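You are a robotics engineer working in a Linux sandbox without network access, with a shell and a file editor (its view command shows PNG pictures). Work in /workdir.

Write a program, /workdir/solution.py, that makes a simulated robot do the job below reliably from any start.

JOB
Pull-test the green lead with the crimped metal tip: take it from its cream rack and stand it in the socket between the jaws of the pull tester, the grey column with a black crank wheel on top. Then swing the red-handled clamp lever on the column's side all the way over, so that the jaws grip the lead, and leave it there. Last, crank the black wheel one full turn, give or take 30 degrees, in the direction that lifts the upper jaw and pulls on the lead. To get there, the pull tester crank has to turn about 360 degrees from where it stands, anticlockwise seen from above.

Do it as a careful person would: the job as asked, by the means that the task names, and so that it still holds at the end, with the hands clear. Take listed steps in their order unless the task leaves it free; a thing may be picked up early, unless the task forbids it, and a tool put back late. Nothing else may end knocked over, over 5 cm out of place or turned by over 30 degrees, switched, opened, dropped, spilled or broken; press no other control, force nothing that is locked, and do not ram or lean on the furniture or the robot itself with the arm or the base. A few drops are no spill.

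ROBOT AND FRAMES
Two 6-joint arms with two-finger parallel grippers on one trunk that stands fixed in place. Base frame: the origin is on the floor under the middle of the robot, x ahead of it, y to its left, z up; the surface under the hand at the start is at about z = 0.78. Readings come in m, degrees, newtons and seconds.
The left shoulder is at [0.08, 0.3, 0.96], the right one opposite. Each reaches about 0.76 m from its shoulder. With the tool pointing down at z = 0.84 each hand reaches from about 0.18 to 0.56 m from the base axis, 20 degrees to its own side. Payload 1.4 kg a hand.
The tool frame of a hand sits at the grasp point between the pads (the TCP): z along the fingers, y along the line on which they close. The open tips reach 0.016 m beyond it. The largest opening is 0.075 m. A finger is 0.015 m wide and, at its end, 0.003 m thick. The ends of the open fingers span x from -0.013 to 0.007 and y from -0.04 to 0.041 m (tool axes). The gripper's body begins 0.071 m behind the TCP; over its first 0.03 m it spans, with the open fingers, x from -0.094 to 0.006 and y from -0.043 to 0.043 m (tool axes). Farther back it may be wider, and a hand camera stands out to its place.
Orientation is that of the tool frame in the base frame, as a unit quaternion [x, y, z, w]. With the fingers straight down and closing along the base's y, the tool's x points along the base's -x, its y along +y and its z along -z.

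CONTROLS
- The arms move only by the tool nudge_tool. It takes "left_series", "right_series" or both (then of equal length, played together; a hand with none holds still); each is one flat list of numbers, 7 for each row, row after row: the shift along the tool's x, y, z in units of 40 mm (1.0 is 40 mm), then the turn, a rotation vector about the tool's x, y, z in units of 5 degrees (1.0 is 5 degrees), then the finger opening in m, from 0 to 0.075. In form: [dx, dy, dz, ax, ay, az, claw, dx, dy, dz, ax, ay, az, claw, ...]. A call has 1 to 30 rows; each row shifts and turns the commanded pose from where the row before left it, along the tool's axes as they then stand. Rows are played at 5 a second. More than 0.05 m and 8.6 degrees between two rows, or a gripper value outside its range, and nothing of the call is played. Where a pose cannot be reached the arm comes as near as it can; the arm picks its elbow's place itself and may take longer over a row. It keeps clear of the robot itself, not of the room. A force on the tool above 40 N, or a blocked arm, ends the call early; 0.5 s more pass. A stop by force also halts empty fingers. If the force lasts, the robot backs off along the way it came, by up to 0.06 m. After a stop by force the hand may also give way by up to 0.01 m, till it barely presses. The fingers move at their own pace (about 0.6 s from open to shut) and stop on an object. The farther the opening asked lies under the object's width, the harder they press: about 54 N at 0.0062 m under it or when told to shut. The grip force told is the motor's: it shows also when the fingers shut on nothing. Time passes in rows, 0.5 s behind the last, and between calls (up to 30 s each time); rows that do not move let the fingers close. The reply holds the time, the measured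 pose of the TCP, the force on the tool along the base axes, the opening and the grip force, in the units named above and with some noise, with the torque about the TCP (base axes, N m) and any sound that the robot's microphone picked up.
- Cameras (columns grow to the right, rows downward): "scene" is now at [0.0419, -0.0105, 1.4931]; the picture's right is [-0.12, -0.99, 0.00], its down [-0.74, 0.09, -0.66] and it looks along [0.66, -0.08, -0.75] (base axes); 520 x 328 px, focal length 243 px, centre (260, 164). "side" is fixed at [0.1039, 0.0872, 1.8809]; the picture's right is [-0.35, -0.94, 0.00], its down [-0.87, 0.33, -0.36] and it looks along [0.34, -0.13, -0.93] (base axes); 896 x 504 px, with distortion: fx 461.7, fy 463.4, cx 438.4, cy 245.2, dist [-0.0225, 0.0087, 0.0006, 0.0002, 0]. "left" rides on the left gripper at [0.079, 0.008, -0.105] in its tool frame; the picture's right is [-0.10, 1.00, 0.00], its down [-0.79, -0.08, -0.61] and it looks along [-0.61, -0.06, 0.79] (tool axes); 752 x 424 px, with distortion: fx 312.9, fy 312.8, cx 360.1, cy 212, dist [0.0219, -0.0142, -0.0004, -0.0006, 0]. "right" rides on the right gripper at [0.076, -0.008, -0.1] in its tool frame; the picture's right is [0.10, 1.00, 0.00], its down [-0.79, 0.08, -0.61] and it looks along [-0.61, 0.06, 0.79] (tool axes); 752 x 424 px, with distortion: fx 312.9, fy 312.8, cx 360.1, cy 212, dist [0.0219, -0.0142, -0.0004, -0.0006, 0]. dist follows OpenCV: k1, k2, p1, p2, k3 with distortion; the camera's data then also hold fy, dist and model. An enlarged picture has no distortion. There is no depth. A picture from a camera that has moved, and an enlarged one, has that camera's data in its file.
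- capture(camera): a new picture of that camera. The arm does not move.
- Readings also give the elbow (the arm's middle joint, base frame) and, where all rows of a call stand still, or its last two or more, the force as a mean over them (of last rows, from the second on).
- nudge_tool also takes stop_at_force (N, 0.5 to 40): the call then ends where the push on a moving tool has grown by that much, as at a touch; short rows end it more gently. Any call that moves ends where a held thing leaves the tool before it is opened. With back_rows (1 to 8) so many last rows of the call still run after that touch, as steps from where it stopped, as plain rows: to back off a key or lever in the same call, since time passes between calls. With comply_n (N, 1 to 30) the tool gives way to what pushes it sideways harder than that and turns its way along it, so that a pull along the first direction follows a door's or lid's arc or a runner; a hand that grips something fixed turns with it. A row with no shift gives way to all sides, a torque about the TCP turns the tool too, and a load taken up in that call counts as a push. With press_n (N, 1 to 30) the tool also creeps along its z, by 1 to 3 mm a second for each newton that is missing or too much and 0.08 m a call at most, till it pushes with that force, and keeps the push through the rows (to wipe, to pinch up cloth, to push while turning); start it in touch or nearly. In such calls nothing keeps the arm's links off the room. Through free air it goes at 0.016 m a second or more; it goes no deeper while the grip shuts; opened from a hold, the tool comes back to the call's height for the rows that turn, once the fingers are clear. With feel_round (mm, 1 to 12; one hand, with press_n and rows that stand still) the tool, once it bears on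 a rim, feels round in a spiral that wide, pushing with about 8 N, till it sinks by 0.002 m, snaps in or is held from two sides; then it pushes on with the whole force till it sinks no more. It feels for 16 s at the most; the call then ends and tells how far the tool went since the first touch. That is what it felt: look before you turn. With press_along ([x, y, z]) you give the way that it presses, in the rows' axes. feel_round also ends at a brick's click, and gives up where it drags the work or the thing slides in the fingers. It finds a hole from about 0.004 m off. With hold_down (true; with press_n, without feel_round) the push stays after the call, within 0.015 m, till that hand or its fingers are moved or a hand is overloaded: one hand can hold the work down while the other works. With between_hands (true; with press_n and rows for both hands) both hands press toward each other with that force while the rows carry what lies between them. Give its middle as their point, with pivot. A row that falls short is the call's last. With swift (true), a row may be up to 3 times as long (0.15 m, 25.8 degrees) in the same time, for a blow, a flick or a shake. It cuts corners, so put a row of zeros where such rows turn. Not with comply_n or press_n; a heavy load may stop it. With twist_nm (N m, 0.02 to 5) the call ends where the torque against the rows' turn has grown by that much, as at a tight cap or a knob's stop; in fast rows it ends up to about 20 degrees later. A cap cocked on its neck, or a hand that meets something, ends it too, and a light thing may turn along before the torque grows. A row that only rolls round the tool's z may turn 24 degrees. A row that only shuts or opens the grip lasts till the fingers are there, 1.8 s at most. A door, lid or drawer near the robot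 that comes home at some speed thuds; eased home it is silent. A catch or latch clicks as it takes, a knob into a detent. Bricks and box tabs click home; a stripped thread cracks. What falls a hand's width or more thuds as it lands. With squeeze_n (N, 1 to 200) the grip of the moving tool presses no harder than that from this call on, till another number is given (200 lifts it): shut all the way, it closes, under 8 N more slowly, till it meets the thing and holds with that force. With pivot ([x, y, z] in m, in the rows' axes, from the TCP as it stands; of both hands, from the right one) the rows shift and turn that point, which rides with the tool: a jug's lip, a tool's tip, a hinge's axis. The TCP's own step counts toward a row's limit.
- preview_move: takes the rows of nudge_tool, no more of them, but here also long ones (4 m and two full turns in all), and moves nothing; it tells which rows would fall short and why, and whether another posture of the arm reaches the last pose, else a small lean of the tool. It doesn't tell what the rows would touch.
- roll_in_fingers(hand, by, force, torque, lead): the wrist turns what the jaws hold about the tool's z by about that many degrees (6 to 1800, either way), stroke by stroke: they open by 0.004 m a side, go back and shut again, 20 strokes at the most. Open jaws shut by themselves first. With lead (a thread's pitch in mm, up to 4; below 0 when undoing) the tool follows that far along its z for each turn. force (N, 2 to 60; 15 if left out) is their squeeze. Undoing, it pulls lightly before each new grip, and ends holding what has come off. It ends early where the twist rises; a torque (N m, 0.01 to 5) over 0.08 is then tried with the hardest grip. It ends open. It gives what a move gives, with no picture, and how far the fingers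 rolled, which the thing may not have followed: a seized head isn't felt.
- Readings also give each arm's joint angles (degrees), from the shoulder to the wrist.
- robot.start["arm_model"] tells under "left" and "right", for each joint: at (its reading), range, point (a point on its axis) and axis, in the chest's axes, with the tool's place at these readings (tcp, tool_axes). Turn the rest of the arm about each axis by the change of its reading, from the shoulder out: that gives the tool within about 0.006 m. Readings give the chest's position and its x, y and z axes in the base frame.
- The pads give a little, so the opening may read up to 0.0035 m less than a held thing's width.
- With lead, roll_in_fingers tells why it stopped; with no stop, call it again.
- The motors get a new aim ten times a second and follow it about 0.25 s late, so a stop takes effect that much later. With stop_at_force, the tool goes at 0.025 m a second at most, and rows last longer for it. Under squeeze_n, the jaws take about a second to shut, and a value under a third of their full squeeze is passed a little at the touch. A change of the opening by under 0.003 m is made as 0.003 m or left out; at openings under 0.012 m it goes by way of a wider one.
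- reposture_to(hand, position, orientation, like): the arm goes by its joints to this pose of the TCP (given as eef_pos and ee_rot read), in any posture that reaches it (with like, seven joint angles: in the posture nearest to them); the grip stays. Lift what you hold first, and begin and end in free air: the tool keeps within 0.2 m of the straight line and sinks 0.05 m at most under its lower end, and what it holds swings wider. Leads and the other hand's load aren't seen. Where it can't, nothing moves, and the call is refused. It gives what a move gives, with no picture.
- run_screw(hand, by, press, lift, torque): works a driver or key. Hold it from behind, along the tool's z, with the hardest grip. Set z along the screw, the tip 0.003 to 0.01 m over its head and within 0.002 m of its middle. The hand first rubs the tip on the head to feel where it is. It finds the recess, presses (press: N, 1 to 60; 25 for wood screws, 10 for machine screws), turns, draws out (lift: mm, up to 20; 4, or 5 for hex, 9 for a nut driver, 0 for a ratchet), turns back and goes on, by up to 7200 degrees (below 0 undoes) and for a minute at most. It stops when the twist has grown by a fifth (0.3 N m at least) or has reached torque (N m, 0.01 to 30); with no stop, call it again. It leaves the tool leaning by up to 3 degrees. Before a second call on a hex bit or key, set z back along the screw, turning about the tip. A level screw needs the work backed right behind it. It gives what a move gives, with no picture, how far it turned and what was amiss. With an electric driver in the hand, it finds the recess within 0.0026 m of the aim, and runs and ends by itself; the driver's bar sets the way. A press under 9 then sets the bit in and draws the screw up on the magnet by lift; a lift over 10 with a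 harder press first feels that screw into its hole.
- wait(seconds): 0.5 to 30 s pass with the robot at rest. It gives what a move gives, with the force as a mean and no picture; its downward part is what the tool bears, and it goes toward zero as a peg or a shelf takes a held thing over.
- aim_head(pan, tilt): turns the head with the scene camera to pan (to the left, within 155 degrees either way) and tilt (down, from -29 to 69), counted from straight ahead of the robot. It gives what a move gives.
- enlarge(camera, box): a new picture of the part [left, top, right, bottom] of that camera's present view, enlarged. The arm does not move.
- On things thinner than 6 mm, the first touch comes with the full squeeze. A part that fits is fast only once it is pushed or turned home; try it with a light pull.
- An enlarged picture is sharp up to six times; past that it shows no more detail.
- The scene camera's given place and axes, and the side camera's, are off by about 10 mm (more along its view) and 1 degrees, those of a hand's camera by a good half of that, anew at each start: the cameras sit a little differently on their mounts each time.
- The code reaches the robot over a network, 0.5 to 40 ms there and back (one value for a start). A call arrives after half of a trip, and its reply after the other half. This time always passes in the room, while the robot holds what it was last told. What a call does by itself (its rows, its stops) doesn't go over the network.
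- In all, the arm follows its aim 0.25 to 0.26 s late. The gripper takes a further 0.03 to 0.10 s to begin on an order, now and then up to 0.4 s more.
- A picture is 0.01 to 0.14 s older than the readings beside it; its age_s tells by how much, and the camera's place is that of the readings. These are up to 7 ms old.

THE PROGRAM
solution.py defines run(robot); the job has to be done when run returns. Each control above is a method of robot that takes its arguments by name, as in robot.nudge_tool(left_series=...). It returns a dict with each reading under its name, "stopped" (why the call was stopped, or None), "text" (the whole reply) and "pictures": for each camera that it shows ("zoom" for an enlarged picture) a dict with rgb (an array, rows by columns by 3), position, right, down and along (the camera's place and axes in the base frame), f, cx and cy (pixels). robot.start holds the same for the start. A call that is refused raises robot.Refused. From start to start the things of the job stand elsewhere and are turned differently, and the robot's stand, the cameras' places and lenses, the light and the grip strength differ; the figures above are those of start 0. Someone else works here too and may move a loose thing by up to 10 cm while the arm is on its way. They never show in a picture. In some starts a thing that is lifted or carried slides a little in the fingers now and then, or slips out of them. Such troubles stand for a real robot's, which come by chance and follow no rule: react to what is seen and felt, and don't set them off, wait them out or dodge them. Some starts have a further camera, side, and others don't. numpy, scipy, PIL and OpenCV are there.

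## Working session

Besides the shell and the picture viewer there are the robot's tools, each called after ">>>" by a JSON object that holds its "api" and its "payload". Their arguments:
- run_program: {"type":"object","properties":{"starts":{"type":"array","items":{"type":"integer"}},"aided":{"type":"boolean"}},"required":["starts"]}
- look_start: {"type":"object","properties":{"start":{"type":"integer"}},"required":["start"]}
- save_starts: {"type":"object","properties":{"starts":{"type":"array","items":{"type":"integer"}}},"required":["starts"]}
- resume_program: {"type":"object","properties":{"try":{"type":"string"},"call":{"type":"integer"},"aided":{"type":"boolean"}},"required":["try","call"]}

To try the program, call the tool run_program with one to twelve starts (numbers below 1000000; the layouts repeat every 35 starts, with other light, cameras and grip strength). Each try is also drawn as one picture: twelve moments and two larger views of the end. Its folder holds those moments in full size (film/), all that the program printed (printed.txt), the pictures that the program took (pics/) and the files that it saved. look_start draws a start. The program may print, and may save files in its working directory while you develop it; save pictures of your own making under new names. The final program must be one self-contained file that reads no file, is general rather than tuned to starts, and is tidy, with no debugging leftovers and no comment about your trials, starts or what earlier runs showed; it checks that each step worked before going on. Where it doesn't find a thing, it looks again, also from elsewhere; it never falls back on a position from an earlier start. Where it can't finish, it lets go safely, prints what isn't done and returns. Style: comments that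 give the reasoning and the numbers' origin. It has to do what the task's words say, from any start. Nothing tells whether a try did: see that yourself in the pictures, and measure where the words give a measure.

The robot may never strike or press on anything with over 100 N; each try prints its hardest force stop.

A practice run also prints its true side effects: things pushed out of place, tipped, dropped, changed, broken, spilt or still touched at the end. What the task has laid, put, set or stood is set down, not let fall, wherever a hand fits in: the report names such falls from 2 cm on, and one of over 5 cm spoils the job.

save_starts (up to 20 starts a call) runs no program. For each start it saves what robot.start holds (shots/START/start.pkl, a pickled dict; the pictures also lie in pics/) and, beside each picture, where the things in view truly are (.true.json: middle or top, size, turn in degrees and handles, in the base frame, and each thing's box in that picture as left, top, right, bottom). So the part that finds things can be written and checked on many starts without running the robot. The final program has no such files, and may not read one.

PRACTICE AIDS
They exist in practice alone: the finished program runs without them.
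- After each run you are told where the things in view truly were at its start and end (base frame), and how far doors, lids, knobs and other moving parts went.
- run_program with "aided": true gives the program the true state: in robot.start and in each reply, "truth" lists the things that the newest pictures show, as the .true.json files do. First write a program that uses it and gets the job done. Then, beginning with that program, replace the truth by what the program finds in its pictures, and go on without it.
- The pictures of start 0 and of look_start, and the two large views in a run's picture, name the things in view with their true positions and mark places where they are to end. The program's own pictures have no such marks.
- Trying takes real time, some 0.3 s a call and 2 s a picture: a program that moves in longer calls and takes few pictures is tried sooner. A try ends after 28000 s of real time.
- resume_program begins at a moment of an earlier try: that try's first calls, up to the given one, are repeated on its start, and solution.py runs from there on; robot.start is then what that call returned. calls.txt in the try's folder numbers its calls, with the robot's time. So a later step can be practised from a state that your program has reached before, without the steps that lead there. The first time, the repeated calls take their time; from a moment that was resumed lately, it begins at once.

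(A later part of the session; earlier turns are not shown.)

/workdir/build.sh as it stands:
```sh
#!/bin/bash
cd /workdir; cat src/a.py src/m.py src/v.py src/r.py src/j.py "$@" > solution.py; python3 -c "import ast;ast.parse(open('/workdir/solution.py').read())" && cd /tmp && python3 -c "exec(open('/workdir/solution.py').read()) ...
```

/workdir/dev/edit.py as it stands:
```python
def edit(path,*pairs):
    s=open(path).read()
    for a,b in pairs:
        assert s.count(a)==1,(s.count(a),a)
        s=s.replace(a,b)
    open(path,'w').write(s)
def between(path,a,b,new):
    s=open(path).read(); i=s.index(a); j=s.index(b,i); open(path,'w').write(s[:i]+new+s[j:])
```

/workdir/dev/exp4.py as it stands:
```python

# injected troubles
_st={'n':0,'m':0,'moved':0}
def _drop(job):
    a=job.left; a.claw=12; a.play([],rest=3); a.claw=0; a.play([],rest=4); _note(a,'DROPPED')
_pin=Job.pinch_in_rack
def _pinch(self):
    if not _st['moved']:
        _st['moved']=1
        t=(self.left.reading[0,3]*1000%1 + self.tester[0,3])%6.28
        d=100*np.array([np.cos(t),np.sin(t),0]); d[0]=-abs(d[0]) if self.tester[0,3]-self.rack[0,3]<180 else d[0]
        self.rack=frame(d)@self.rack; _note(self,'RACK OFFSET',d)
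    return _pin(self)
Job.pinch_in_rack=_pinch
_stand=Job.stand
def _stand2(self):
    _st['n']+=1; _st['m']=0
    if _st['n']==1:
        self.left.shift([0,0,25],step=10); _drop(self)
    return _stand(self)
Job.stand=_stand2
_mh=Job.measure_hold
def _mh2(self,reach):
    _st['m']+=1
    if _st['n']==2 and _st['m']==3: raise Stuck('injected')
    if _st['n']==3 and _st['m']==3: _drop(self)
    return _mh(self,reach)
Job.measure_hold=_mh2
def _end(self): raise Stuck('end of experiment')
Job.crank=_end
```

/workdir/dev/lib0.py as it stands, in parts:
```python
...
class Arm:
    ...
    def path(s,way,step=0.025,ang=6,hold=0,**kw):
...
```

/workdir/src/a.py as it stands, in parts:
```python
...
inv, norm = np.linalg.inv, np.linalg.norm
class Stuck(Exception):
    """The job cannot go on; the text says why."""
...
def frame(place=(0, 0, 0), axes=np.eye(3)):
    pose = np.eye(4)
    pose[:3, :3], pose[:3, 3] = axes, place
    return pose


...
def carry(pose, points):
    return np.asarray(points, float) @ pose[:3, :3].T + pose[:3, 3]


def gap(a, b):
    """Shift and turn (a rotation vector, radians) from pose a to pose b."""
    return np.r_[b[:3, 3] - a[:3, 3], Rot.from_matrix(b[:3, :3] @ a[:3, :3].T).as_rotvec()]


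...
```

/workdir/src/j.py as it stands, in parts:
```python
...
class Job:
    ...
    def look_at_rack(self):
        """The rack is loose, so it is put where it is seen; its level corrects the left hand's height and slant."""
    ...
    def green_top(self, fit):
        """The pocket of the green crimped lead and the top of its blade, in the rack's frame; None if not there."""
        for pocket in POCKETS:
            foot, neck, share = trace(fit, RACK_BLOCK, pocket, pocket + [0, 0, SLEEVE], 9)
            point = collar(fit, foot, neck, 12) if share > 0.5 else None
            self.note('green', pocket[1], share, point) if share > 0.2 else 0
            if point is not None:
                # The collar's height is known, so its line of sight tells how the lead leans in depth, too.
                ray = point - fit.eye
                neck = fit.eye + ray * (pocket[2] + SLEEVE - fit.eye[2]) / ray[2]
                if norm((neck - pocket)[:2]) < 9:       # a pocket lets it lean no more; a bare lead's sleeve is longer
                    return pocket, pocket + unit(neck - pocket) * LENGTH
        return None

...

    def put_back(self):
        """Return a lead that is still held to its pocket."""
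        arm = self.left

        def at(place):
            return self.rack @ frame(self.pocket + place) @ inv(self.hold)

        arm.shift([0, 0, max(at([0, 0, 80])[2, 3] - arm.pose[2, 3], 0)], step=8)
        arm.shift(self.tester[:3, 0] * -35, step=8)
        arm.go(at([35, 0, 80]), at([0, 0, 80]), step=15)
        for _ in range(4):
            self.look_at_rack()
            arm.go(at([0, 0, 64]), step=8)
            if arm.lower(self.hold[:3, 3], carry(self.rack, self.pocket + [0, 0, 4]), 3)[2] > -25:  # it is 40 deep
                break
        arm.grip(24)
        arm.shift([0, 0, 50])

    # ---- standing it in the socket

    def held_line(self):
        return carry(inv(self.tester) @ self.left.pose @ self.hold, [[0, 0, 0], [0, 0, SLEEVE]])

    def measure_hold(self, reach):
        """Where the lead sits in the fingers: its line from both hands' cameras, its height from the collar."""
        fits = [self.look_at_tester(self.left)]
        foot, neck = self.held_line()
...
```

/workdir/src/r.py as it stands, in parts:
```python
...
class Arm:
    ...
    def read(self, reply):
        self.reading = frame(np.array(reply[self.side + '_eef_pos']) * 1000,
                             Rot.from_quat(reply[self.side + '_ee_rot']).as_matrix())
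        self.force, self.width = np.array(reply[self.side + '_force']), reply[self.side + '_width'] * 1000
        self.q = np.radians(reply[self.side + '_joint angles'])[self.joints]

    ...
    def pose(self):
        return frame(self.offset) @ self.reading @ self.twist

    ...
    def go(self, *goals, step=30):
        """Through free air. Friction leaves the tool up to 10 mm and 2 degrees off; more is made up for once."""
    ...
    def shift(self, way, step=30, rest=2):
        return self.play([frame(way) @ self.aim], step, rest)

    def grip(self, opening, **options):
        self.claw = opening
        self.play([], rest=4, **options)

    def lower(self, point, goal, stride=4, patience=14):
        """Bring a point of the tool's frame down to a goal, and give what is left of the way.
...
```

```bash
cd /workdir && for s in 0 16 19 5; do grep -A7 "RACK OFFSET" runs/025_start$s/log.txt | cut -c1-120; grep -m1 DROPPED runs/025_start$s/log.txt; done; awk '/stereo/{n++} n>=2{print}' runs/025_start5/log.txt | cut -c1-140 | sed -n '8,75p'
```

```text
18 RACK OFFSET [-89.6 -44.4   0. ] 
25 go left True [ 146.7 -125.9  966.6] [-0.   3.4  3.2 -0.3  0.4 -0.2]  F[-0.4  6.3 -1.5] w24.1 e61 L0.0 C-0.0
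25 look left 0.09 [-13.7  -4.4 -26.  -12.8   3.1  -9.7] 
25 look left 0.38 [-103.3  -48.9  -12.1   -1.2    1.6   -0.2] 
25 green 40.00 1.00 [ -0.  40. 106.] 
30 go left True [298.  -31.3 936.9] [-3.5  0.4 -2.7  0.4  0.6 -0.4]  F[ 0.2 -3.6  1.4] w24.1 e97 L0.0 C-0.0
30 look left 0.52 [ 0.5  1.6  5.7 -0.3 -0.4  0.6] 
30 green 40.00 1.00 [  0.   40.  106.3] 
52 DROPPED  F[ 1.  -1.1 -0.9] w0.0 e99 L0.0 C-0.0
17 RACK OFFSET [-78.1  62.4   0. ] 
23 go left True [348.1  35.7 966.6] [-0.9  1.1  3.  -0.6  0.1 -0.4]  F[-3.1  3.  -1.3] w24.1 e82 L0.0 C-0.0
23 look left 0.09 [ -5.4  11.5 -30.6  -1.5   3.4  -0.3] 
23 look left 0.38 [-80.5  60.8   0.1  -0.2   0.4  -0.1] 
23 green 40.00 1.00 [ -0.   39.7 107. ] 
28 go left True [454.6  14.9 936.9] [-1.  -2.5  8.3 -0.9  0.  -0.1]  F[-1.1 -0.5  1.5] w24.1 e86 L0.0 C-0.0
28 look left 0.51 [-2.2 -0.3 -1.6  0.1 -0.2 -0.2] 
28 green 40.00 1.00 [ -0.   39.8 106.4] 
47 DROPPED  F[ 1.3 -0.8 -0.7] w0.0 e88 L0.0 C-0.0
17 RACK OFFSET [-56.7  82.4   0. ] 
23 go left True [341.5  55.2 966.6] [-1.4  0.5  2.1 -0.4  0.1 -0.3]  F[-1.2  3.6 -1.9] w24.0 e84 L0.0 C-0.0
23 look left 0.30 [-50.   43.    1.5   0.6  -0.3   0.4] 
23 green 0.00 1.00 [ -0.   -0.  106.2] 
26 go left True [411.   11.1 936. ] [ 0.  -0.   6.1 -0.7 -0.   0.2]  F[0.4 0.8 2. ] w24.0 e97 L0.0 C-0.0
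26 look left 0.42 [ 3.9  1.5 -6.2  1.1 -0.2 -1.3] 
26 green 0.00 1.00 [  0.    0.1 106.4] 
28    lower [ -1.2  -0.4 -19.6] 0  F[ 1.  -1.4  2.5] w24.0 e98 L0.0 C-0.0
44 DROPPED  F[ 0.9  0.5 -3. ] w0.0 e98 L0.0 C-0.0
17 RACK OFFSET [-99.9  -4.6   0. ] 
22 go left True [206.   76.8 966.6] [-2.7  2.4 -0.2 -0.3  0.5 -0.4]  F[-0.2  3.5 -1.8] w24.3 e112 L0.0 C-0.0
22 look left 0.08 [  6.   35.5 -16.9 -14.   14.   -5.9] 
22 look left 0.12 [-45.4 -29.5  -5.6   4.1   9.1   3.6] 
28 go left True [305.8 300.6 985.2] [-1.6  0.9 -0.9  0.4  0.2  0.2]  F[-3.1 -0.6 -1.8] w24.3 e110 L0.0 C-0.0
28 survey [170.8 407.4 780. ] 0.21 
28 survey [268.4  89.5 780. ] 0.26 
28 survey [170.7 349.8 780. ] 0.22 
57 DROPPED  F[ 1.8 -0.2 -0.6] w0.0 e130 L0.0 C-0.0
134    lower [ 0.3  0.1 -4.8] 0  F[ 1.4 -0.6  2. ] w0.9 e88 L0.0 C-0.0
135    lower [-0.7  0.8 -4.2] 2.50  F[-0.2 -0.6  1.9] w0.9 e88 L0.0 C-0.0
136    lower [-0.2  0.7 -2. ] 0  F[0.1 0.1 1.6] w0.9 e89 L0.0 C-0.0
137    lower [ 1.4 -0.2  1.5] 0  F[0.6 0.8 1.8] w0.9 e89 L0.0 C-0.0
144 go left True [341.6 120.9 992.1] [ 2.   1.   0.7 -0.2 -0.  -0.4]  F[ 3.2 -2.   0.6] w0.9 e119 L0.0 C-0.0
144     true lead [339. 121. 926.] 1 
144 look left 0.32 [ 4.7 -2.5 -1.2  0.3 -0.3  0.1] 
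146 go left True [337.1 122.4 976.1] [-0.1  2.6 -0.3  0.5  0.4 -0.1]  F[ 2.3 -2.3 -0.2] w0.9 e123 L0.0 C-0.0
147    lower [ -0.8  -1.4 -59.2] 3.00  F[0.9 0.3 1.8] w0.9 e123 L0.0 C-0.0
148    lower [  1.2   0.9 -56.2] 0  F[ 0.8 -0.9  1.5] w0.9 e123 L0.0 C-0.0
150    lower [  0.1   1.1 -53.1] 0  F[ 0.1 -0.2  2.4] w0.9 e124 L0.0 C-0.0
151    lower [  0.2   0.5 -50.4] 0  F[0.2 0.5 2.7] w0.9 e125 L0.0 C-0.0
152    lower [  0.6   0.8 -48. ] 0  F[-0.2 -0.6  1.4] w0.9 e125 L0.0 C-0.0
153    lower [  0.2  -0.3 -45.4] 0  F[ 0.2 -1.4  2.6] w0.9 e126 L0.0 C-0.0
154    lower [ -0.7   0.  -42.1] 0  F[-3.   0.7  0.5] w0.9 e126 L0.0 C-0.0
155    lower [ -0.2   0.2 -38.8] 0  F[-0.2 -0.5  1.6] w0.9 e127 L0.0 C-0.0
156    lower [ -1.2   0.5 -36.3] 0  F[-1.5 -1.2  1.8] w0.9 e128 L0.0 C-0.0
158    lower [ -2.5   2.4 -36.3] 3.00  F[ 0.1 -1.5  3.2] w0.9 e128 L0.0 C-0.0
159    lower [ -4.6   3.6 -36. ] 6.00  F[ 0.  -1.9  4.9] w0.9 e128 L0.0 C-0.0
160    lower [ -5.7   3.3 -36. ] 9.00  F[ 0.4 -0.4  5.6] w0.9 e129 L0.0 C-0.0
161    lower [ -8.2   3.9 -35.9] 12.00  F[-0.2 -1.8  6.2] w0.9 e130 L0.0 C-0.0
162    lower [ -9.7   4.1 -36. ] 15.00  F[ 0.2 -1.5  6.9] w0.9 e131 L0.0 C-0.0
162     true lead [336. 120. 887.] 3 
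162 look left 0.34 [ 2.  -0.4 -0.2 -0.4  0.7 -0.5] 
165 go left True [336.6 123.5 976.1] [-0.9  2.9 -1.9  0.   0.1 -0.2]  F[-1.5  3.7 -1.3] w0.9 e124 L0.0 C-0.0
166    lower [  2.   -2.9 -56.4] 0  F[-0.5  2.5 -1.7] w0.9 e124 L0.0 C-0.0
167    lower [  1.1  -1.  -53.5] 0  F[ 0.4  2.3 -0.5] w0.9 e124 L0.0 C-0.0
168    lower [ -1.3   2.1 -53.2] 3.00  F[-0.2  1.8  0. ] w0.9 e124 L0.0 C-0.0
170    lower [ -0.8   1.7 -49.9] 0  F[ 0.6 -1.   2.1] w0.9 e124 L0.0 C-0.0
171    lower [ -0.2   1.3 -46.1] 0  F[ 0.3 -0.5  1.6] w0.9 e125 L0.0 C-0.0
172    lower [  1.4  -1.2 -41.7] 0  F[ 1.2 -0.8  1. ] w0.9 e126 L0.0 C-0.0
173    lower [ -0.8   0.7 -41.6] 3.00  F[ 0.2 -1.3  1.8] w0.9 e126 L0.0 C-0.0
174    lower [ -0.8   1.1 -39.2] 0  F[0.1 0.5 1.8] w0.9 e127 L0.0 C-0.0
175    lower [ -1.4   0.7 -35.9] 0  F[ 0.3 -0.7  2.3] w0.9 e128 L0.0 C-0.0
176    lower [ -3.8   3.3 -36.2] 3.00  F[ 0.2 -0.9  5.1] w0.9 e128 L0.0 C-0.0
177    lower [ -4.3   3.6 -36.2] 6.00  F[ 0.7 -2.   3.9] w0.9 e129 L0.0 C-0.0
179    lower [ -6.1   3.5 -36.1] 9.00  F[ 1.1 -0.6  4.9] w0.9 e130 L0.0 C-0.0
180    lower [ -7.9   3.2 -35.8] 12.00  F[ 0.1 -3.3  6.3] w0.9 e131 L0.0 C-0.0
181    lower [ -9.8   3.4 -35.8] 15.00  F[ 0.  -2.2  6.3] w0.9 e132 L0.0 C-0.0
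181     true lead [333. 122. 887.] 3 
181 look left 0.35 [-0.   0.1  0.2 -0.  -0.2 -0. ] 
184 go left True [336.  123.5 976.1] [-0.5  3.7 -1.7  0.2 -0.3 -0. ]  F[-1.2  2.5 -1.4] w0.9 e124 L0.0 C-0.0
185    lower [  0.3  -3.7 -57.2] 0  F[-1.8  1.8 -0.7] w0.9 e124 L0.0 C-0.0
186    lower [  1.   -1.3 -55.5] 0  F[-0.5  1.7  1.5] w0.9 e124 L0.0 C-0.0
187    lower [ -0.3   1.3 -53.9] 0  F[0.6 0.6 1. ] w0.9 e124 L0.0 C-0.0
188    lower [ -0.4   1.  -51. ] 0  F[-0.1  0.5  1.3] w0.9 e125 L0.0 C-0.0
190    lower [ -0.8   1.3 -47.5] 0  F[-0.8 -1.   1.2] w0.9 e126 L0.0 C-0.0
191    lower [  0.7  -0.4 -42.8] 0  F[ 0.  -1.   1.2] w0.9 e126 L0.0 C-0.0
192    lower [ -0.1   0.3 -41.6] 0  F[0.3 0.1 2.4] w0.9 e127 L0.0 C-0.0
193    lower [  0.1   0.2 -39.2] 0  F[-0.2 -0.8  1.5] w0.9 e127 L0.0 C-0.0
194    lower [ -0.3   0.1 -36.6] 0  F[-0.7 -0.4  2. ] w0.9 e128 L0.0 C-0.0
195    lower [ -1.6   1.  -36.3] 3.00  F[ 0.  -1.3  5. ] w0.9 e128 L0.0 C-0.0
196    lower [ -4.8   1.5 -36. ] 6.00  F[ 1.7 -1.7  4.4] w0.9 e129 L0.0 C-0.0
197    lower [ -7.7   1.9 -35.9] 9.00  F[ 1.1 -1.2  5.6] w0.9 e130 L0.0 C-0.0
198    lower [ -9.4   2.4 -35.8] 12.00  F[ 1.1 -0.7  6.4] w0.9 e130 L0.0 C-0.0
200    lower [-11.    2.7 -35.6] 15.00  F[ 1.5 -1.1  6.3] w0.9 e131 L0.0 C-0.0
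200     true lead [330. 123. 887.] 6 
200 look left 0.36 [ 1.6  1.1 -0.4  0.1 -0.1 -0.1] 
203 go left True [334.7 122.1 976.1] [-1.2  4.7 -3.3  0.6 -0.1 -0.1]  F[ 0.   0.8 -2.7] w0.9 e124 L0.0 C-0.0
204    lower [  0.7  -5.  -57. ] 3.00  F[-0.1  2.5 -1.1] w0.9 e124 L0.0 C-0.0
205    lower [  0.1  -2.4 -54.5] 0  F[-0.3  0.8  0.1] w0.9 e124 L0.0 C-0.0
206    lower [ -0.9   1.5 -53.1] 0  F[0.5 0.9 0.5] w0.9 e124 L0.0 C-0.0
207    lower [ -0.5   0.7 -49.6] 0  F[0.5 0.2 2. ] w0.9 e125 L0.0 C-0.0
208    lower [  0.4  -0.  -46.7] 0  F[ 0.6 -1.1  1. ] w0.9 e125 L0.0 C-0.0
209    lower [ -0.1   0.3 -44.4] 0  F[ 0.4 -0.6  1.3] w0.9 e126 L0.0 C-0.0
210    lower [ -0.1   0.5 -42. ] 0  F[-0.8  0.1  1.1] w0.9 e126 L0.0 C-0.0
212    lower [  0.1   0.  -38.6] 0  F[0.4 0.2 2.5] w0.9 e127 L0.0 C-0.0
213    lower [ -0.3   0.4 -36.3] 0  F[-0.7 -0.2  1.8] w0.9 e128 L0.0 C-0.0
```

```bash
cd /workdir && python3 - <<'E'
import sys; sys.path.insert(0,'dev')
from edit import *
J='src/j.py'
between(J,'        for _ in range(4):\n            self.look_at_rack()','        arm.grip(24)\n        arm.shift([0, 0, 50])','''        # The pocket is 40 deep and leaves 1.7 mm of play a side, so aims 2.5 apart leave no gap.
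        for x, y in ((-1.5, 0), (-4, 0), (1, 0), (-2.5, -2.5), (-2.5, 2.5), (-6.5, 0)):
            arm.go(at([x, y, 62]), step=8)
            self.look_at_rack()
            if arm.lower(self.hold[:3, 3], carry(self.rack, self.pocket + [x, y, 30]), 2.5, 7)[2] > -5:
                arm.lower(self.hold[:3, 3], carry(self.rack, self.pocket + [0, 0, 4]))
                break
''')
s=open('dev/exp4.py').read()
s=s.replace("if not _st['moved']:","if 0:").replace("if _st['n']==1:\n        self.left.shift","if 0:\n        self.left.shift")
s=s.replace("if _st['n']==2 and _st['m']==3: raise Stuck('injected')","if _st['n']==1 and _st['m']==3 or _st['n']==2 and _st['m']==2: raise Stuck('injected')")
s=s.replace("if _st['n']==3 and _st['m']==3: _drop(self)","if _st['n']==3 and _st['m']==2: _drop(self)")
s=s.replace("Job.crank=_end","Job.throw_lever=_end")
open('dev/exp5.py','w').write(s)
E
./build.sh dev/dbg.py dev/exp5.py && echo ok
```

```text
ok
```

>>> {"api": "run_program", "payload": {"starts": [5,19,3,10], "aided": true}}

```text
start 5: the program ran to its end; ended at 389 s after 277 calls; force stops 0; side effects: puller clamp was not taken as far as it goes; picture: runs/026_start5/film.png
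truly, at the start (base frame, m): crimped lead middle [0.33, 0.123, 0.847], turned -180.0 degrees; pull tester lead socket top [0.51, 0.07, 0.8], turned -90.0 degrees; pull tester clamp lever middle [0.541, 0.156, 0.91], turned to 0.0 degrees (shut 0.0, open 70.0); pull tester crank middle [0.605, 0.065, 1.032], turned to -0.0 degrees (shut 0.0, open 360.0); terminal reel middle [0.33, 0.27, 0.791], turned -1.0 degrees; parts bin middle [0.33, -0.28, 0.802], turned -90.0 degrees; crimped lead middle [0.33, 0.163, 0.847], turned 180.0 degrees; pull tester zero button middle [0.471, -0.145, 0.843], slid to -0.0 (shut 0.0, open 0.004); bare lead middle [0.33, 0.47, 0.847], turned 0.0 degrees; sleeved lead middle [0.33, -0.47, 0.847], turned 0.0 degrees; crimped lead middle [0.33, 0.083, 0.847], turned 180.0 degrees; lead rack middle [0.33, 0.083, 0.804], turned 90.0 degrees; pull tester power switch middle [0.468, -0.087, 0.84], turned to -0.0 degrees (shut 0.0, open 90.0); crimping machine power switch middle [0.468, 0.457, 0.84], turned to -0.0 degrees (shut 0.0, open 90.0); bare lead middle [0.33, 0.55, 0.847], turned 0.0 degrees; crimped lead middle [0.33, 0.043, 0.847], turned 180.0 degrees
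truly, at the end (base frame, m): crimped lead middle [0.511, 0.069, 0.859], turned -156.0 degrees; pull tester lead socket top [0.51, 0.07, 0.8], turned -90.0 degrees; pull tester clamp lever middle [0.541, 0.156, 0.91], turned to 0.0 degrees (shut 0.0, open 70.0); pull tester crank middle [0.605, 0.065, 1.032], turned to -0.0 degrees (shut 0.0, open 360.0); terminal reel middle [0.33, 0.27, 0.791], turned -1.0 degrees; crimped lead middle [0.328, 0.163, 0.847], turned -180.0 degrees; parts bin middle [0.33, -0.28, 0.802], turned -90.0 degrees; pull tester zero button middle [0.471, -0.145, 0.843], slid to -0.0 (shut 0.0, open 0.004); bare lead middle [0.33, 0.47, 0.847], turned 0.0 degrees; crimping machine start button middle [0.471, 0.399, 0.843], slid to -0.0 (shut 0.0, open 0.004); sleeved lead middle [0.33, -0.47, 0.847], turned 0.0 degrees; crimped lead middle [0.329, 0.083, 0.847], turned -180.0 degrees; pull tester power switch middle [0.468, -0.087, 0.84], turned to -0.0 degrees (shut 0.0, open 90.0); crimping machine power switch middle [0.468, 0.457, 0.84], turned to -0.0 degrees (shut 0.0, open 90.0); sleeved lead middle [0.33, -0.51, 0.847], turned 0.0 degrees; lead rack middle [0.329, 0.083, 0.804], turned 90.0 degrees
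truly, parts that move: pull tester clamp lever turns from 0 (shut) to 70 (open) degrees: 0 at the start, 0 to 0 on the way, 0 at the end; pull tester crank turns from 0 (shut) to 360 (open) degrees: -0 at the start, -0 to -0 on the way, -0 at the end; pull tester zero button slides from 0 (shut) to 4 (open) mm: -0 at the start, -0 to -0 on the way, -0 at the end; pull tester power switch turns from 0 (shut) to 90 (open) degrees: -0 at the start, -0 to -0 on the way, -0 at the end; crimping machine power switch turns from 0 (shut) to 90 (open) degrees: -0 at the start, -0 to -0 on the way, -0 at the end; pull tester upper jaw slides from 0 (shut) to 18 (open) mm: 0 at the start, 0 to 0 on the way, 0 at the end; pull tester lead nut slides from 0 (shut) to 40 (open) mm: -0 at the start, -0 to -0 on the way, -0 at the end; pull tester pulling head slides from 0 (shut) to 42 (open) mm: 0 at the start, 0 to 0 on the way, 0 at the end
Starting afresh, as injected.
Starting afresh, as injected.
Starting afresh, as the lead is not seen under the fingers.
Not done (end of experiment): the lever is not over; the crank has not made its one turn

start 19: the program ran to its end; ended at 421 s after 274 calls; force stops 0; side effects: crimped lead on the floor; puller clamp was not taken as far as it goes; picture: runs/026_start19/film.png
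truly, at the start (base frame, m): crimped lead middle [0.43, -0.005, 0.847], turned -180.0 degrees; pull tester lead socket top [0.61, 0.02, 0.8], turned -90.0 degrees; pull tester clamp lever middle [0.641, 0.106, 0.91], turned to 0.0 degrees (shut 0.0, open 70.0); pull tester crank middle [0.705, 0.015, 1.032], turned to -0.0 degrees (shut 0.0, open 360.0); parts bin middle [0.43, -0.33, 0.802], turned -90.0 degrees; bare lead middle [0.43, 0.42, 0.847], turned 0.0 degrees; terminal reel middle [0.43, 0.22, 0.791], turned -1.0 degrees; crimped lead middle [0.43, -0.125, 0.847], turned 180.0 degrees; crimping machine start button middle [0.571, 0.349, 0.843], slid to -0.0 (shut 0.0, open 0.004); bare lead middle [0.43, 0.5, 0.847], turned 0.0 degrees; crimping machine power switch middle [0.568, 0.407, 0.84], turned to -0.0 degrees (shut 0.0, open 90.0); pull tester zero button middle [0.571, -0.195, 0.843], slid to -0.0 (shut 0.0, open 0.004); lead rack middle [0.43, 0.5, 0.804], turned -90.0 degrees; crimped lead middle [0.43, -0.085, 0.847], turned 180.0 degrees; sleeved lead middle [0.43, -0.52, 0.847], turned 0.0 degrees; pull tester power switch middle [0.568, -0.137, 0.84], turned to -0.0 degrees (shut 0.0, open 90.0)
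truly, at the end (base frame, m): crimped lead middle [0.205, -0.023, 0.002], turned 48.0 degrees; pull tester lead socket top [0.61, 0.02, 0.8], turned -90.0 degrees; pull tester clamp lever middle [0.641, 0.106, 0.91], turned to 0.0 degrees (shut 0.0, open 70.0); pull tester crank middle [0.705, 0.015, 1.032], turned to -0.0 degrees (shut 0.0, open 360.0); parts bin middle [0.43, -0.33, 0.802], turned -90.0 degrees; terminal reel middle [0.43, 0.22, 0.791], turned -1.0 degrees; crimping machine start button middle [0.571, 0.349, 0.843], slid to -0.0 (shut 0.0, open 0.004); crimped lead middle [0.43, -0.125, 0.847], turned -180.0 degrees; crimping machine power switch middle [0.568, 0.407, 0.84], turned to -0.0 degrees (shut 0.0, open 90.0); pull tester zero button middle [0.571, -0.195, 0.843], slid to -0.0 (shut 0.0, open 0.004); sleeved lead middle [0.43, -0.52, 0.847], turned 0.0 degrees; bare lead middle [0.43, 0.5, 0.847], turned 0.0 degrees; crimped lead middle [0.429, -0.085, 0.847], turned -180.0 degrees; crimped lead middle [0.429, 0.035, 0.847], turned -180.0 degrees; pull tester power switch middle [0.568, -0.137, 0.84], turned to -0.0 degrees (shut 0.0, open 90.0); lead rack middle [0.43, 0.5, 0.804], turned -90.0 degrees
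truly, parts that move: pull tester clamp lever turns from 0 (shut) to 70 (open) degrees: 0 at the start, 0 to 0 on the way, 0 at the end; pull tester crank turns from 0 (shut) to 360 (open) degrees: -0 at the start, -0 to -0 on the way, -0 at the end; crimping machine start button slides from 0 (shut) to 4 (open) mm: -0 at the start, -0 to -0 on the way, -0 at the end; crimping machine power switch turns from 0 (shut) to 90 (open) degrees: -0 at the start, -0 to -0 on the way, -0 at the end; pull tester zero button slides from 0 (shut) to 4 (open) mm: -0 at the start, -0 to -0 on the way, -0 at the end; pull tester power switch turns from 0 (shut) to 90 (open) degrees: -0 at the start, -0 to -0 on the way, -0 at the end; pull tester upper jaw slides from 0 (shut) to 18 (open) mm: 0 at the start, 0 to 0 on the way, 0 at the end; pull tester lead nut slides from 0 (shut) to 40 (open) mm: -0 at the start, -0 to -0 on the way, -0 at the end
Starting afresh, as injected.
Starting afresh, as injected.
Not done (the green crimped lead is not found): the lead is not in the socket; the lever is not over; the crank has not made its one turn

start 3: the program ran to its end; ended at 338 s after 221 calls; force stops 0; side effects: puller clamp was not taken as far as it goes; picture: runs/026_start3/film.png
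truly, at the start (base frame, m): pull tester lead socket top [0.51, 0.02, 0.8], turned -90.0 degrees; pull tester clamp lever middle [0.541, 0.106, 0.91], turned to 0.0 degrees (shut 0.0, open 70.0); pull tester crank middle [0.605, 0.015, 1.032], turned to -0.0 degrees (shut 0.0, open 360.0); parts bin middle [0.33, -0.33, 0.802], turned -90.0 degrees; terminal reel middle [0.33, 0.22, 0.791], turned -1.0 degrees; bare lead middle [0.33, 0.42, 0.847], turned 0.0 degrees; crimped lead middle [0.274, -0.16, 0.847], turned 180.0 degrees; crimping machine start button middle [0.471, 0.349, 0.843], slid to -0.0 (shut 0.0, open 0.004); crimped lead middle [0.274, -0.12, 0.847], turned 180.0 degrees; crimping machine power switch middle [0.468, 0.407, 0.84], turned to -0.0 degrees (shut 0.0, open 90.0); pull tester zero button middle [0.471, -0.195, 0.843], slid to -0.0 (shut 0.0, open 0.004); bare lead middle [0.33, 0.5, 0.847], turned 0.0 degrees; lead rack middle [0.33, 0.5, 0.804], turned -90.0 degrees; crimped lead middle [0.274, -0.08, 0.847], turned 180.0 degrees; sleeved lead middle [0.33, -0.52, 0.847], turned 0.0 degrees; pull tester power switch middle [0.468, -0.137, 0.84], turned to -0.0 degrees (shut 0.0, open 90.0)
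truly, at the end (base frame, m): crimped lead middle [0.508, 0.02, 0.859], turned -148.0 degrees; pull tester lead socket top [0.51, 0.02, 0.8], turned -90.0 degrees; pull tester clamp lever middle [0.541, 0.106, 0.91], turned to 0.0 degrees (shut 0.0, open 70.0); pull tester crank middle [0.605, 0.015, 1.032], turned to -0.0 degrees (shut 0.0, open 360.0); crimped lead middle [0.274, -0.16, 0.847], turned -180.0 degrees; parts bin middle [0.33, -0.33, 0.802], turned -90.0 degrees; bare lead middle [0.33, 0.42, 0.847], turned 0.0 degrees; crimped lead middle [0.274, -0.12, 0.847], turned -180.0 degrees; terminal reel middle [0.33, 0.22, 0.791], turned -1.0 degrees; crimping machine start button middle [0.471, 0.349, 0.843], slid to -0.0 (shut 0.0, open 0.004); pull tester zero button middle [0.471, -0.195, 0.843], slid to -0.0 (shut 0.0, open 0.004); crimped lead middle [0.274, -0.08, 0.847], turned -180.0 degrees; bare lead middle [0.33, 0.5, 0.847], turned 0.0 degrees; crimping machine power switch middle [0.468, 0.407, 0.84], turned to -0.0 degrees (shut 0.0, open 90.0); pull tester power switch middle [0.468, -0.137, 0.84], turned to -0.0 degrees (shut 0.0, open 90.0); sleeved lead middle [0.33, -0.52, 0.847], turned 0.0 degrees
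truly, parts that move: pull tester clamp lever turns from 0 (shut) to 70 (open) degrees: 0 at the start, 0 to 0 on the way, 0 at the end; pull tester crank turns from 0 (shut) to 360 (open) degrees: -0 at the start, -0 to -0 on the way, -0 at the end; crimping machine start button slides from 0 (shut) to 4 (open) mm: -0 at the start, -0 to -0 on the way, -0 at the end; crimping machine power switch turns from 0 (shut) to 90 (open) degrees: -0 at the start, -0 to -0 on the way, -0 at the end; pull tester zero button slides from 0 (shut) to 4 (open) mm: -0 at the start, -0 to -0 on the way, -0 at the end; pull tester power switch turns from 0 (shut) to 90 (open) degrees: -0 at the start, -0 to -0 on the way, -0 at the end; pull tester upper jaw slides from 0 (shut) to 18 (open) mm: 0 at the start, 0 to 0 on the way, 0 at the end; pull tester lead nut slides from 0 (shut) to 40 (open) mm: -0 at the start, -0 to -0 on the way, -0 at the end
Starting afresh, as injected.
Starting afresh, as injected.
Starting afresh, as the lead is not seen under the fingers.
Not done (end of experiment): the lever is not over; the crank has not made its one turn

start 10: the program ran to its end; ended at 309 s after 217 calls; force stops 0; side effects: puller clamp was not taken as far as it goes; picture: runs/026_start10/film.png
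truly, at the start (base frame, m): crimped lead middle [0.462, 0.01, 0.847], turned -180.0 degrees; pull tester lead socket top [0.56, 0.07, 0.8], turned -90.0 degrees; pull tester clamp lever middle [0.591, 0.156, 0.91], turned to 0.0 degrees (shut 0.0, open 70.0); pull tester crank middle [0.655, 0.065, 1.032], turned to -0.0 degrees (shut 0.0, open 360.0); parts bin middle [0.38, -0.28, 0.802], turned -90.0 degrees; terminal reel middle [0.38, 0.27, 0.791], turned -1.0 degrees; sleeved lead middle [0.38, -0.47, 0.847], turned 0.0 degrees; bare lead middle [0.38, 0.47, 0.847], turned 0.0 degrees; crimping machine power switch middle [0.518, 0.457, 0.84], turned to -0.0 degrees (shut 0.0, open 90.0); pull tester zero button middle [0.521, -0.145, 0.843], slid to -0.0 (shut 0.0, open 0.004); crimped lead middle [0.462, -0.11, 0.847], turned 180.0 degrees; crimped lead middle [0.462, -0.07, 0.847], turned 180.0 degrees; sleeved lead middle [0.38, -0.55, 0.847], turned 0.0 degrees; pull tester power switch middle [0.518, -0.087, 0.84], turned to -0.0 degrees (shut 0.0, open 90.0); lead rack middle [0.38, -0.55, 0.804], turned -90.0 degrees; crimped lead middle [0.462, 0.05, 0.847], turned 180.0 degrees
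truly, at the end (base frame, m): crimped lead middle [0.459, 0.013, 0.847], turned 156.0 degrees; pull tester lead socket top [0.56, 0.07, 0.8], turned -90.0 degrees; pull tester clamp lever middle [0.591, 0.156, 0.91], turned to 0.0 degrees (shut 0.0, open 70.0); pull tester crank middle [0.655, 0.065, 1.032], turned to -0.0 degrees (shut 0.0, open 360.0); parts bin middle [0.38, -0.28, 0.802], turned -90.0 degrees; terminal reel middle [0.38, 0.27, 0.791], turned -1.0 degrees; bare lead middle [0.38, 0.47, 0.847], turned 0.0 degrees; crimped lead middle [0.462, -0.11, 0.847], turned -180.0 degrees; sleeved lead middle [0.38, -0.47, 0.847], turned 0.0 degrees; pull tester zero button middle [0.521, -0.145, 0.843], slid to -0.0 (shut 0.0, open 0.004); crimping machine power switch middle [0.518, 0.457, 0.84], turned to -0.0 degrees (shut 0.0, open 90.0); crimped lead middle [0.462, -0.07, 0.847], turned -180.0 degrees; sleeved lead middle [0.38, -0.51, 0.847], turned 0.0 degrees; bare lead middle [0.38, 0.55, 0.847], turned 0.0 degrees; pull tester power switch middle [0.518, -0.087, 0.84], turned to -0.0 degrees (shut 0.0, open 90.0); lead rack middle [0.38, 0.55, 0.804], turned -90.0 degrees
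truly, parts that move: pull tester clamp lever turns from 0 (shut) to 70 (open) degrees: 0 at the start, 0 to 0 on the way, 0 at the end; pull tester crank turns from 0 (shut) to 360 (open) degrees: -0 at the start, -0 to -0 on the way, -0 at the end; crimping machine power switch turns from 0 (shut) to 90 (open) degrees: -0 at the start, -0 to -0 on the way, -0 at the end; pull tester zero button slides from 0 (shut) to 4 (open) mm: -0 at the start, -0 to -0 on the way, -0 at the end; pull tester power switch turns from 0 (shut) to 90 (open) degrees: -0 at the start, -0 to -0 on the way, -0 at the end; pull tester upper jaw slides from 0 (shut) to 18 (open) mm: 0 at the start, 0 to 0 on the way, 0 at the end; pull tester lead nut slides from 0 (shut) to 40 (open) mm: -0 at the start, -0 to -0 on the way, -0 at the end; pull tester pulling head slides from 0 (shut) to 42 (open) mm: 0 at the start, 0 to 0 on the way, 0 at the end
Starting afresh, as injected.
Not done (the green crimped lead is not found): the lead is not in the socket; the lever is not over; the crank has not made its one turn
```

```bash
cd /workdir && grep -v "lower\|true lead" runs/026_start10/log.txt | sed -n '28,90p' | cut -c1-130; echo; grep -v "trace" runs/026_start19/log.txt | awk '$1>215' | awk '/lower/{l=$0;next}{if(l)print l; l=""; print}' | cut -c1-130 | head -60
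```

```text
52 stereo [-43.    3.2  71.8] [-45.5   4.4 170.2] moved [ 1.2 -0.4 -0.1] [-0.   0.2 -0.1] True 
57 go left True [574.4  57.2 997.9] [-2.3  0.   2.9 -0.2 -0.3  0.3]  F[-2.1  1.5  0.5] w0.8 e60 L0.0 C-0.0
57 look left 0.35 [-0.2 -1.3 -0.1  0.   0.  -0. ] 
65 look left 0.33 [-0.2 -0.  -0.5  0.  -0.   0. ] 
65 look right 0.26 [ 0.8  1.2 -0.7 -0.  -0.   0.1] 
65   trace [-1.2  0.3 54.4] [ -1.4   2.9 152.8] 1.00 
65   trace [-1.7  0.6 54.4] [ -1.5   2.8 152.8] 1.00 
65 stereo [-1.9  0.3 54.4] [ -1.5   2.9 152.8] moved [-0.7  0.   0. ] [-0.   0.1 -0. ] True 
82 go left True [478.4  -7.9 993.9] [-0.3  0.8 -5.5  0.3  1.  -0.4]  F[ 5.2 -4.6  2. ] w0.8 e74 L0.0 C-0.0
84 go left True [476.9  -7.9 975.9] [-0.6  0.9 -6.2  0.3  1.  -0.4]  F[ 3.5 -3.8  1.2] w0.8 e78 L0.0 C-0.0
84 look left 0.41 [ 2.7  3.7 -0.9  0.4 -0.   0.7] 
96 go left True [472.5 -12.8 975.9] [ 1.   1.4 -2.2  0.9  0.8  0.2]  F[ 0.2  1.3 -2.3] w0.8 e78 L0.0 C-0.0
96 look left 0.41 [ 0.2 -0.1 -0.2  0.  -0.   0. ] 
102 go left True [477.5 -13.  975.9] [-0.7 -0.3  7.7  0.2  0.1  0.3]  F[-2.2  2.2 -1.3] w0.8 e76 L0.0 C-0.0
102 look left 0.35 [-2.7 -4.3  6.6  2.3  2.8  1.7] 
119 go left True [481.1 -16.4 975.9] [ 3.3 -0.7 11.5  0.8  0.6  0.3]  F[ 3.9 -3.8  1.2] w0.8 e82 L0.0 C-0.0
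119 look left 0.33 [ 3.5  1.1 -1.   0.4  2.8  1.5] 
145 go left True [486.8 -14.  975.9] [ 0.8 -0.1  2.9  0.2  0.2 -0.2]  F[ 4.1 -3.   1.6] w0.8 e92 L0.0 C-0.0
145 look left 0.38 [-0.9  3.1 -5.7 -3.4 -5.3 -3.3] 
185 go right True [ 398.  -302.2  984.5] [-1.   1.5 -0.1  0.1 -0.4  0.5]  F[-3.7  0.7 -2.6] w75.2 e96 L0.0 C-0.0
188 go left True [397.4 299.4 985.8] [ 0.   1.3  6.3  0.1 -0.9  0.2]  F[-4.3 -0.6 -3.1] w24.0 e93 L0.0 C-0.0
191 go left True [537.2  52.7 977. ] [-0.7  2.4  9.6 -0.4 -0.5 -0.6]  F[-5.   2.1 -1.2] w24.0 e78 L0.0 C-0.0
191 look left 0.34 [-1.6  4.5  1.8 -0.2  0.  -0.1] 
191 stands [-0.6 -6.6 -0.1] [-0.3 -3.5 98.4] 0.00 None 
194 go left True [527.6  72.9 970. ] [ 1.2 -0.5  3.8  0.1 -0.2  0.3]  F[ 4.3 -1.8  1.1] w24.0 e88 L0.0 C-0.0
194 look left 0.32 [-0.8 -1.5 -0.7 -0.3  0.2 -0.1] 
194 stands [-2.4 -7.6 -0. ] [-3.  -9.1 98.5] 0.00 None 
199 go left True [397.4 299.4 985.8] [-0.1  0.9  5.9 -0.  -0.9  0.1]  F[-0.7  0.  -0.3] w24.0 e93 L0.0 C-0.0
200 survey [478. -47. 780.] 0.51 
207 go left True [447.5 -47.2 966.6] [ 0.7  2.2 11.1 -0.8 -0.4 -0.6]  F[-4.6  5.8 -3.2] w24.0 e31 L0.0 C-0.0
207 look left 0.36 [-3.5  2.9  0.3  0.9 -0.6  0.4] 
207 green 40.00 0.87 [-1.4 47.7 99.4] 
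212 go left True [397.4 299.4 985.8] [ 0.4  1.2  5.2  0.1 -0.6 -0.2]  F[-3.1 -0.9 -2.4] w24.0 e92 L0.0 C-0.0
212 survey [ 304.3 -289.7  780. ] 0.25 
212 survey [ 361.9 -291.9  780. ] 0.23 
212 survey [321.  401.7 780. ] 0.26 
214 survey [484.4 -42.3 780. ] 0.50 
221 go left True [450.5 -42.7 966.6] [-0.2  1.3 11.4 -0.9 -0.8 -0.5]  F[-5.1  6.2 -2.5] w24.0 e35 L0.0 C-0.0
221 look left 0.34 [1.8 9.5 0.5 0.  0.2 0.5] 
221 green 40.00 0.85 [-1.1 47.5 98.7] 
226 go left True [397.4 299.4 985.8] [ 0.9  1.4  5.1  0.1 -0.6  0.1]  F[-2.8 -1.4 -2.7] w24.0 e92 L0.0 C-0.0
226 survey [318.1 400.6 780. ] 0.29 
226 survey [ 307.3 -284.2  780. ] 0.30 
226 survey [ 366.3 -284.5  780. ] 0.22 
228 survey [474.3 -53.2 780. ] 0.50 
235 go left True [441.  -51.6 966.6] [ 1.1  1.1 10.8 -0.7 -0.3 -0.5]  F[-4.   4.8 -3.4] w24.0 e34 L0.0 C-0.0
235 look left 0.33 [-8.2  1.  -0.5  0.  -0.1  0.5] 
235 green 40.00 0.89 [-1.5 47.7 99.5] 
240 go left True [397.4 299.4 985.8] [-0.2  2.   4.2  0.2 -0.3  0.1]  F[-2.8 -1.4 -2. ] w24.0 e92 L0.0 C-0.0
240 survey [235.2 395.7 780. ] 0.25 
240 survey [ 299.3 -270.3  780. ] 0.25 
240 survey [ 214.  -174.1  780. ] 0.28 
242 survey [483.1 -46.7 780. ] 0.51 
248 go left True [448.  -45.2 966.6] [-0.3  1.6 11.2 -0.7 -0.3 -0.5]  F[-4.7  6.  -3.4] w24.0 e34 L0.0 C-0.0
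248 look left 0.34 [-0.8  7.2  0.3 -0.1  0.   0.2] 
248 green 40.00 0.87 [-1.1 47.5 98.8] 
253 go left True [397.4 299.4 985.8] [ 0.2  2.4  6.   0.1 -0.3 -0. ]  F[-3.9 -0.4 -2.2] w24.0 e91 L0.0 C-0.0
253 survey [ 304.6 -281.2  780. ] 0.26 
253 survey [250.  332.3 780. ] 0.23 
253 survey [250.   27.7 780. ] 0.17 
255 survey [477.9 -47.1 780. ] 0.53 
262 go left True [447.6 -47.2 966.6] [ 0.9  1.5 10.8 -0.7 -0.6 -0.4]  F[-3.8  2.8 -2.3] w24.0 e33 L0.0 C-0.0
262 look left 0.34 [-1.5  4.9  0.   0.   0.   0.5] 

218    lower [-2.2  2.  -9.2] 7.50  F[ 2.7 -4.8  2.7] w1.1 e91 L0.0 C-0.0
220 go left True [406.5   7.7 972.7] [-1.4  1.2 -5.2  0.7  0.2 -0.2]  F[-0.5 -0.2 -2.8] w1.1 e88 L0.0 C-0.0
220     true lead [422.  -5. 904.] 1 
220 look left 0.44 [-1.8 -2.3  0.2  0.  -0.  -0.2] 
224    lower [ -0.1   0.3 -27.3] 7.50  F[-0.7  1.6 -0.4] w1.1 e88 L0.0 C-0.0
225 go left True [413.1  10.2 972.7] [-1.7  1.  -0.6 -0.  -0.1  0.1]  F[-1.8  2.3 -1.3] w1.1 e87 L0.0 C-0.0
225     true lead [429.  -4. 909.] 0 
225 look left 0.40 [-0.4 -0.2  0.1 -0.  -0.   0.1] 
230    lower [ -0.9   1.3 -32.4] 7.50  F[-0.3 -0.6  1.2] w1.1 e87 L0.0 C-0.0
231 go left True [409.8   7.9 972.7] [ 0.3  2.6 -0.5  0.  -0.1  0. ]  F[-0.4  0.5 -1.4] w1.1 e87 L0.0 C-0.0
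231     true lead [429.  -3. 909.] 0 
231 look left 0.37 [ 1.5  2.  -0.1  0.  -0.1  0.2] 
250    lower [-3.6  3.  -8.9] 7.50  F[ 2.  -2.5  4.7] w1.1 e94 L0.0 C-0.0
252 go left True [408.2  10.9 972.7] [-1.9  1.7 -3.4  0.3  0.1  0.3]  F[-0.3  0.4 -2. ] w1.1 e88 L0.0 C-0.0
252     true lead [424.  -2. 906.] 0 
252 look left 0.41 [-1.1 -1.6  0.  -0.1  0.1 -0.3] 
257    lower [ -0.4   0.1 -29.7] 7.50  F[-1.4  0.9  0. ] w1.1 e88 L0.0 C-0.0
258 go left True [405.4  10.  972.7] [-0.1  3.  -3.6  0.5  0.3 -0.1]  F[ 0.7  1.2 -2. ] w1.1 e88 L0.0 C-0.0
258     true lead [424.   0. 906.] 1 
258 look left 0.41 [1.4 1.8 0.2 0.  0.  0.3] 
263    lower [  0.3  -1.  -28.9] 7.50  F[-0.1  0.8  1. ] w1.1 e88 L0.0 C-0.0
264 !!  heard: thud 
266 !!  heard: thud 
271 go right True [ 397.7 -297.8  984.2] [-4.3  6.   3.5  0.7 -0.2  1.9]  F[-4.   0.6 -2.7] w75.0 e89 L0.0 C-0.0
274 go left True [398.7 302.9 985.3] [-2.6  1.   3.8 -0.2 -0.7  0.3]  F[-4.7 -1.4 -1.6] w24.2 e86 L0.0 C-0.0
278 go left True [558.7  41.1 977. ] [-3.7  2.5  6.  -0.4  0.1 -0.1]  F[-7.7  4.8 -2.6] w24.2 e66 L0.0 C-0.0
278 look left 0.37 [ 1.8  5.8  0.1 -1.2  0.6  0. ] 
278 stands [-0.2 -0.5 -0. ] [-0.7 -2.6 98.5] 0.00 None 
281 go left True [548.3  60.8 970. ] [-0.9  0.2 -1.5 -0.1  0.6  0.4]  F[ 5.  -3.9  0.6] w24.2 e78 L0.0 C-0.0
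281 look left 0.35 [-2.5 -2.2 -0.4 -0.8  0.4 -0.1] 
281 stands [-2.9 -5.5 -0. ] [-1.4 -2.7 98.5] 0.08 None 
286 go left True [398.7 302.9 985.3] [-1.   1.   2.2 -0.  -0.7  0.3]  F[-2.9 -1.1 -1.1] w24.2 e86 L0.0 C-0.0
287 survey [433.7 -27.6 780. ] 0.52 
293 go left True [397.3 -27.5 966.6] [-1.4  2.   6.6 -1.4 -0.6 -0.3]  F[-2.7  4.5 -1.7] w24.2 e35 L0.0 C-0.0
293 look left 0.39 [ 8.6  1.1  5.   1.6 -0.3  0.9] 
298 go left True [398.7 302.9 985.3] [-0.3  1.9 -1.8  0.2 -0.1  0.1]  F[ 1.4 -0.4 -0.6] w24.2 e86 L0.0 C-0.0
298 survey [364.5 -26.2 780. ] 0.29 
298 survey [483.9 -28.5 780. ] 0.31 
298 survey [ 402.1 -303.4  780. ] 0.24 
300 survey [424.1 -20.1 780. ] 0.49 
306 go left True [392.5 -25.  966.6] [-1.8  1.1  6.4 -1.  -0.2 -0.4]  F[-4.5  6.6 -3.9] w24.2 e44 L0.0 C-0.0
306 look left 0.39 [ 7.6  7.3  0.3 -0.1 -0.   0.8] 
311 go left True [398.7 302.9 985.3] [-0.9  2.4 -1.5 -0.1  0.1  0.6]  F[ 1.7 -0.6  0.2] w24.2 e86 L0.0 C-0.0
311 survey [360.9 -30.1 780. ] 0.30 
311 survey [483.  -20.1 780. ] 0.34 
311 survey [ 398.6 -297.   780. ] 0.26 
313 survey [433.  -23.5 780. ] 0.51 
320 go left True [399.4 -28.5 966.6] [-0.5  0.2  8.2 -0.9 -0.4 -0.4]  F[-4.8  6.1 -2.7] w24.2 e34 L0.0 C-0.0
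320 look left 0.41 [15.   4.  -0.2 -0.1  0.   0.9] 
325 go left True [398.7 302.9 985.3] [-1.2  2.1 -0.6  0.1  0.2  0.6]  F[ 0.6 -1.1 -1.2] w24.2 e86 L0.0 C-0.0
325 survey [371.2 -25.8 780. ] 0.52 
330 go left True [399.3 -28.5 966.6] [-0.9  0.6  7.5 -0.7 -0.3 -0.2]  F[-5.6  5.3 -3.2] w24.2 e34 L0.0 C-0.0
330 look left 0.41 [14.8  3.8 -0.1  0.   0.   1. ] 
334 go left True [398.7 302.9 985.3] [-1.5  1.3 -1.   0.1  0.   0.4]  F[-0.5  0.3 -1.8] w24.2 e86 L0.0 C-0.0
334 survey [487.3 -20.8 780. ] 0.34 
334 survey [ 410.4 -305.7  780. ] 0.23 
336 survey [434.7 -26.9 780. ] 0.50 
342 go left True [399.9 -30.7 966.6] [-0.2  0.9  7.9 -0.9 -0.1 -0.4]  F[-3.4  6.  -2.9] w24.2 e32 L0.0 C-0.0
342 look left 0.42 [15.4  1.9 -0.3 -0.1 -0.1  0.7] 
347 go left True [398.7 302.9 985.3] [ 0.2  1.2 -0.7  0.2 -0.3  0.4]  F[ 2.7 -0.6  0.6] w24.2 e86 L0.0 C-0.0
```

```bash
cd /workdir && python3 - <<'E'
import sys; sys.path.insert(0,'dev')
from edit import *
J='src/j.py'
between(J,'    def put_back(self):','    # ---- standing it','''    def put_back(self):
        """Return a lead that is still held to its pocket."""
        arm = self.left

        def at(place):
            return self.rack @ frame(self.pocket + place) @ inv(self.hold)

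        def lower(place, *how):
            return arm.lower(self.hold[:3, 3], carry(self.rack, self.pocket + place), *how)[2] > -5

        arm.shift([0, 0, max(at([0, 0, 80])[2, 3] - arm.pose[2, 3], 0)], step=8)
        arm.shift(self.tester[:3, 0] * -35, step=8)
        arm.go(at([35, 0, 80]), at([0, 0, 80]), step=15)
        self.look_at_rack()
        # The pocket is 40 deep and leaves 1.7 mm of play a side, so aims 2.5 apart leave no gap.
        for x, y in ((-1.5, 0), (-4, 0), (1, 0), (-2.5, -2.5), (-2.5, 2.5), (-6.5, 0)):
            arm.go(at([x, y, 66]), step=8)
            lower([x, y, 50])
            self.look_at_rack()
            if lower([x, y, 30], 2.5, 7):
                lower([0, 0, 4])
                break
        arm.grip(24)
        arm.shift([0, 0, 50])

''')
edit(J,("                if norm((neck - pocket)[:2]) < 9:       # a pocket lets it lean no more; a bare lead's sleeve is longer",
"                if np.abs(neck - pocket)[:2].max() < 9:     # a pocket lets it lean by 7; a bare lead's sleeve is longer"))
E
./build.sh dev/dbg.py dev/exp5.py && echo ok
```

```text
ok
```

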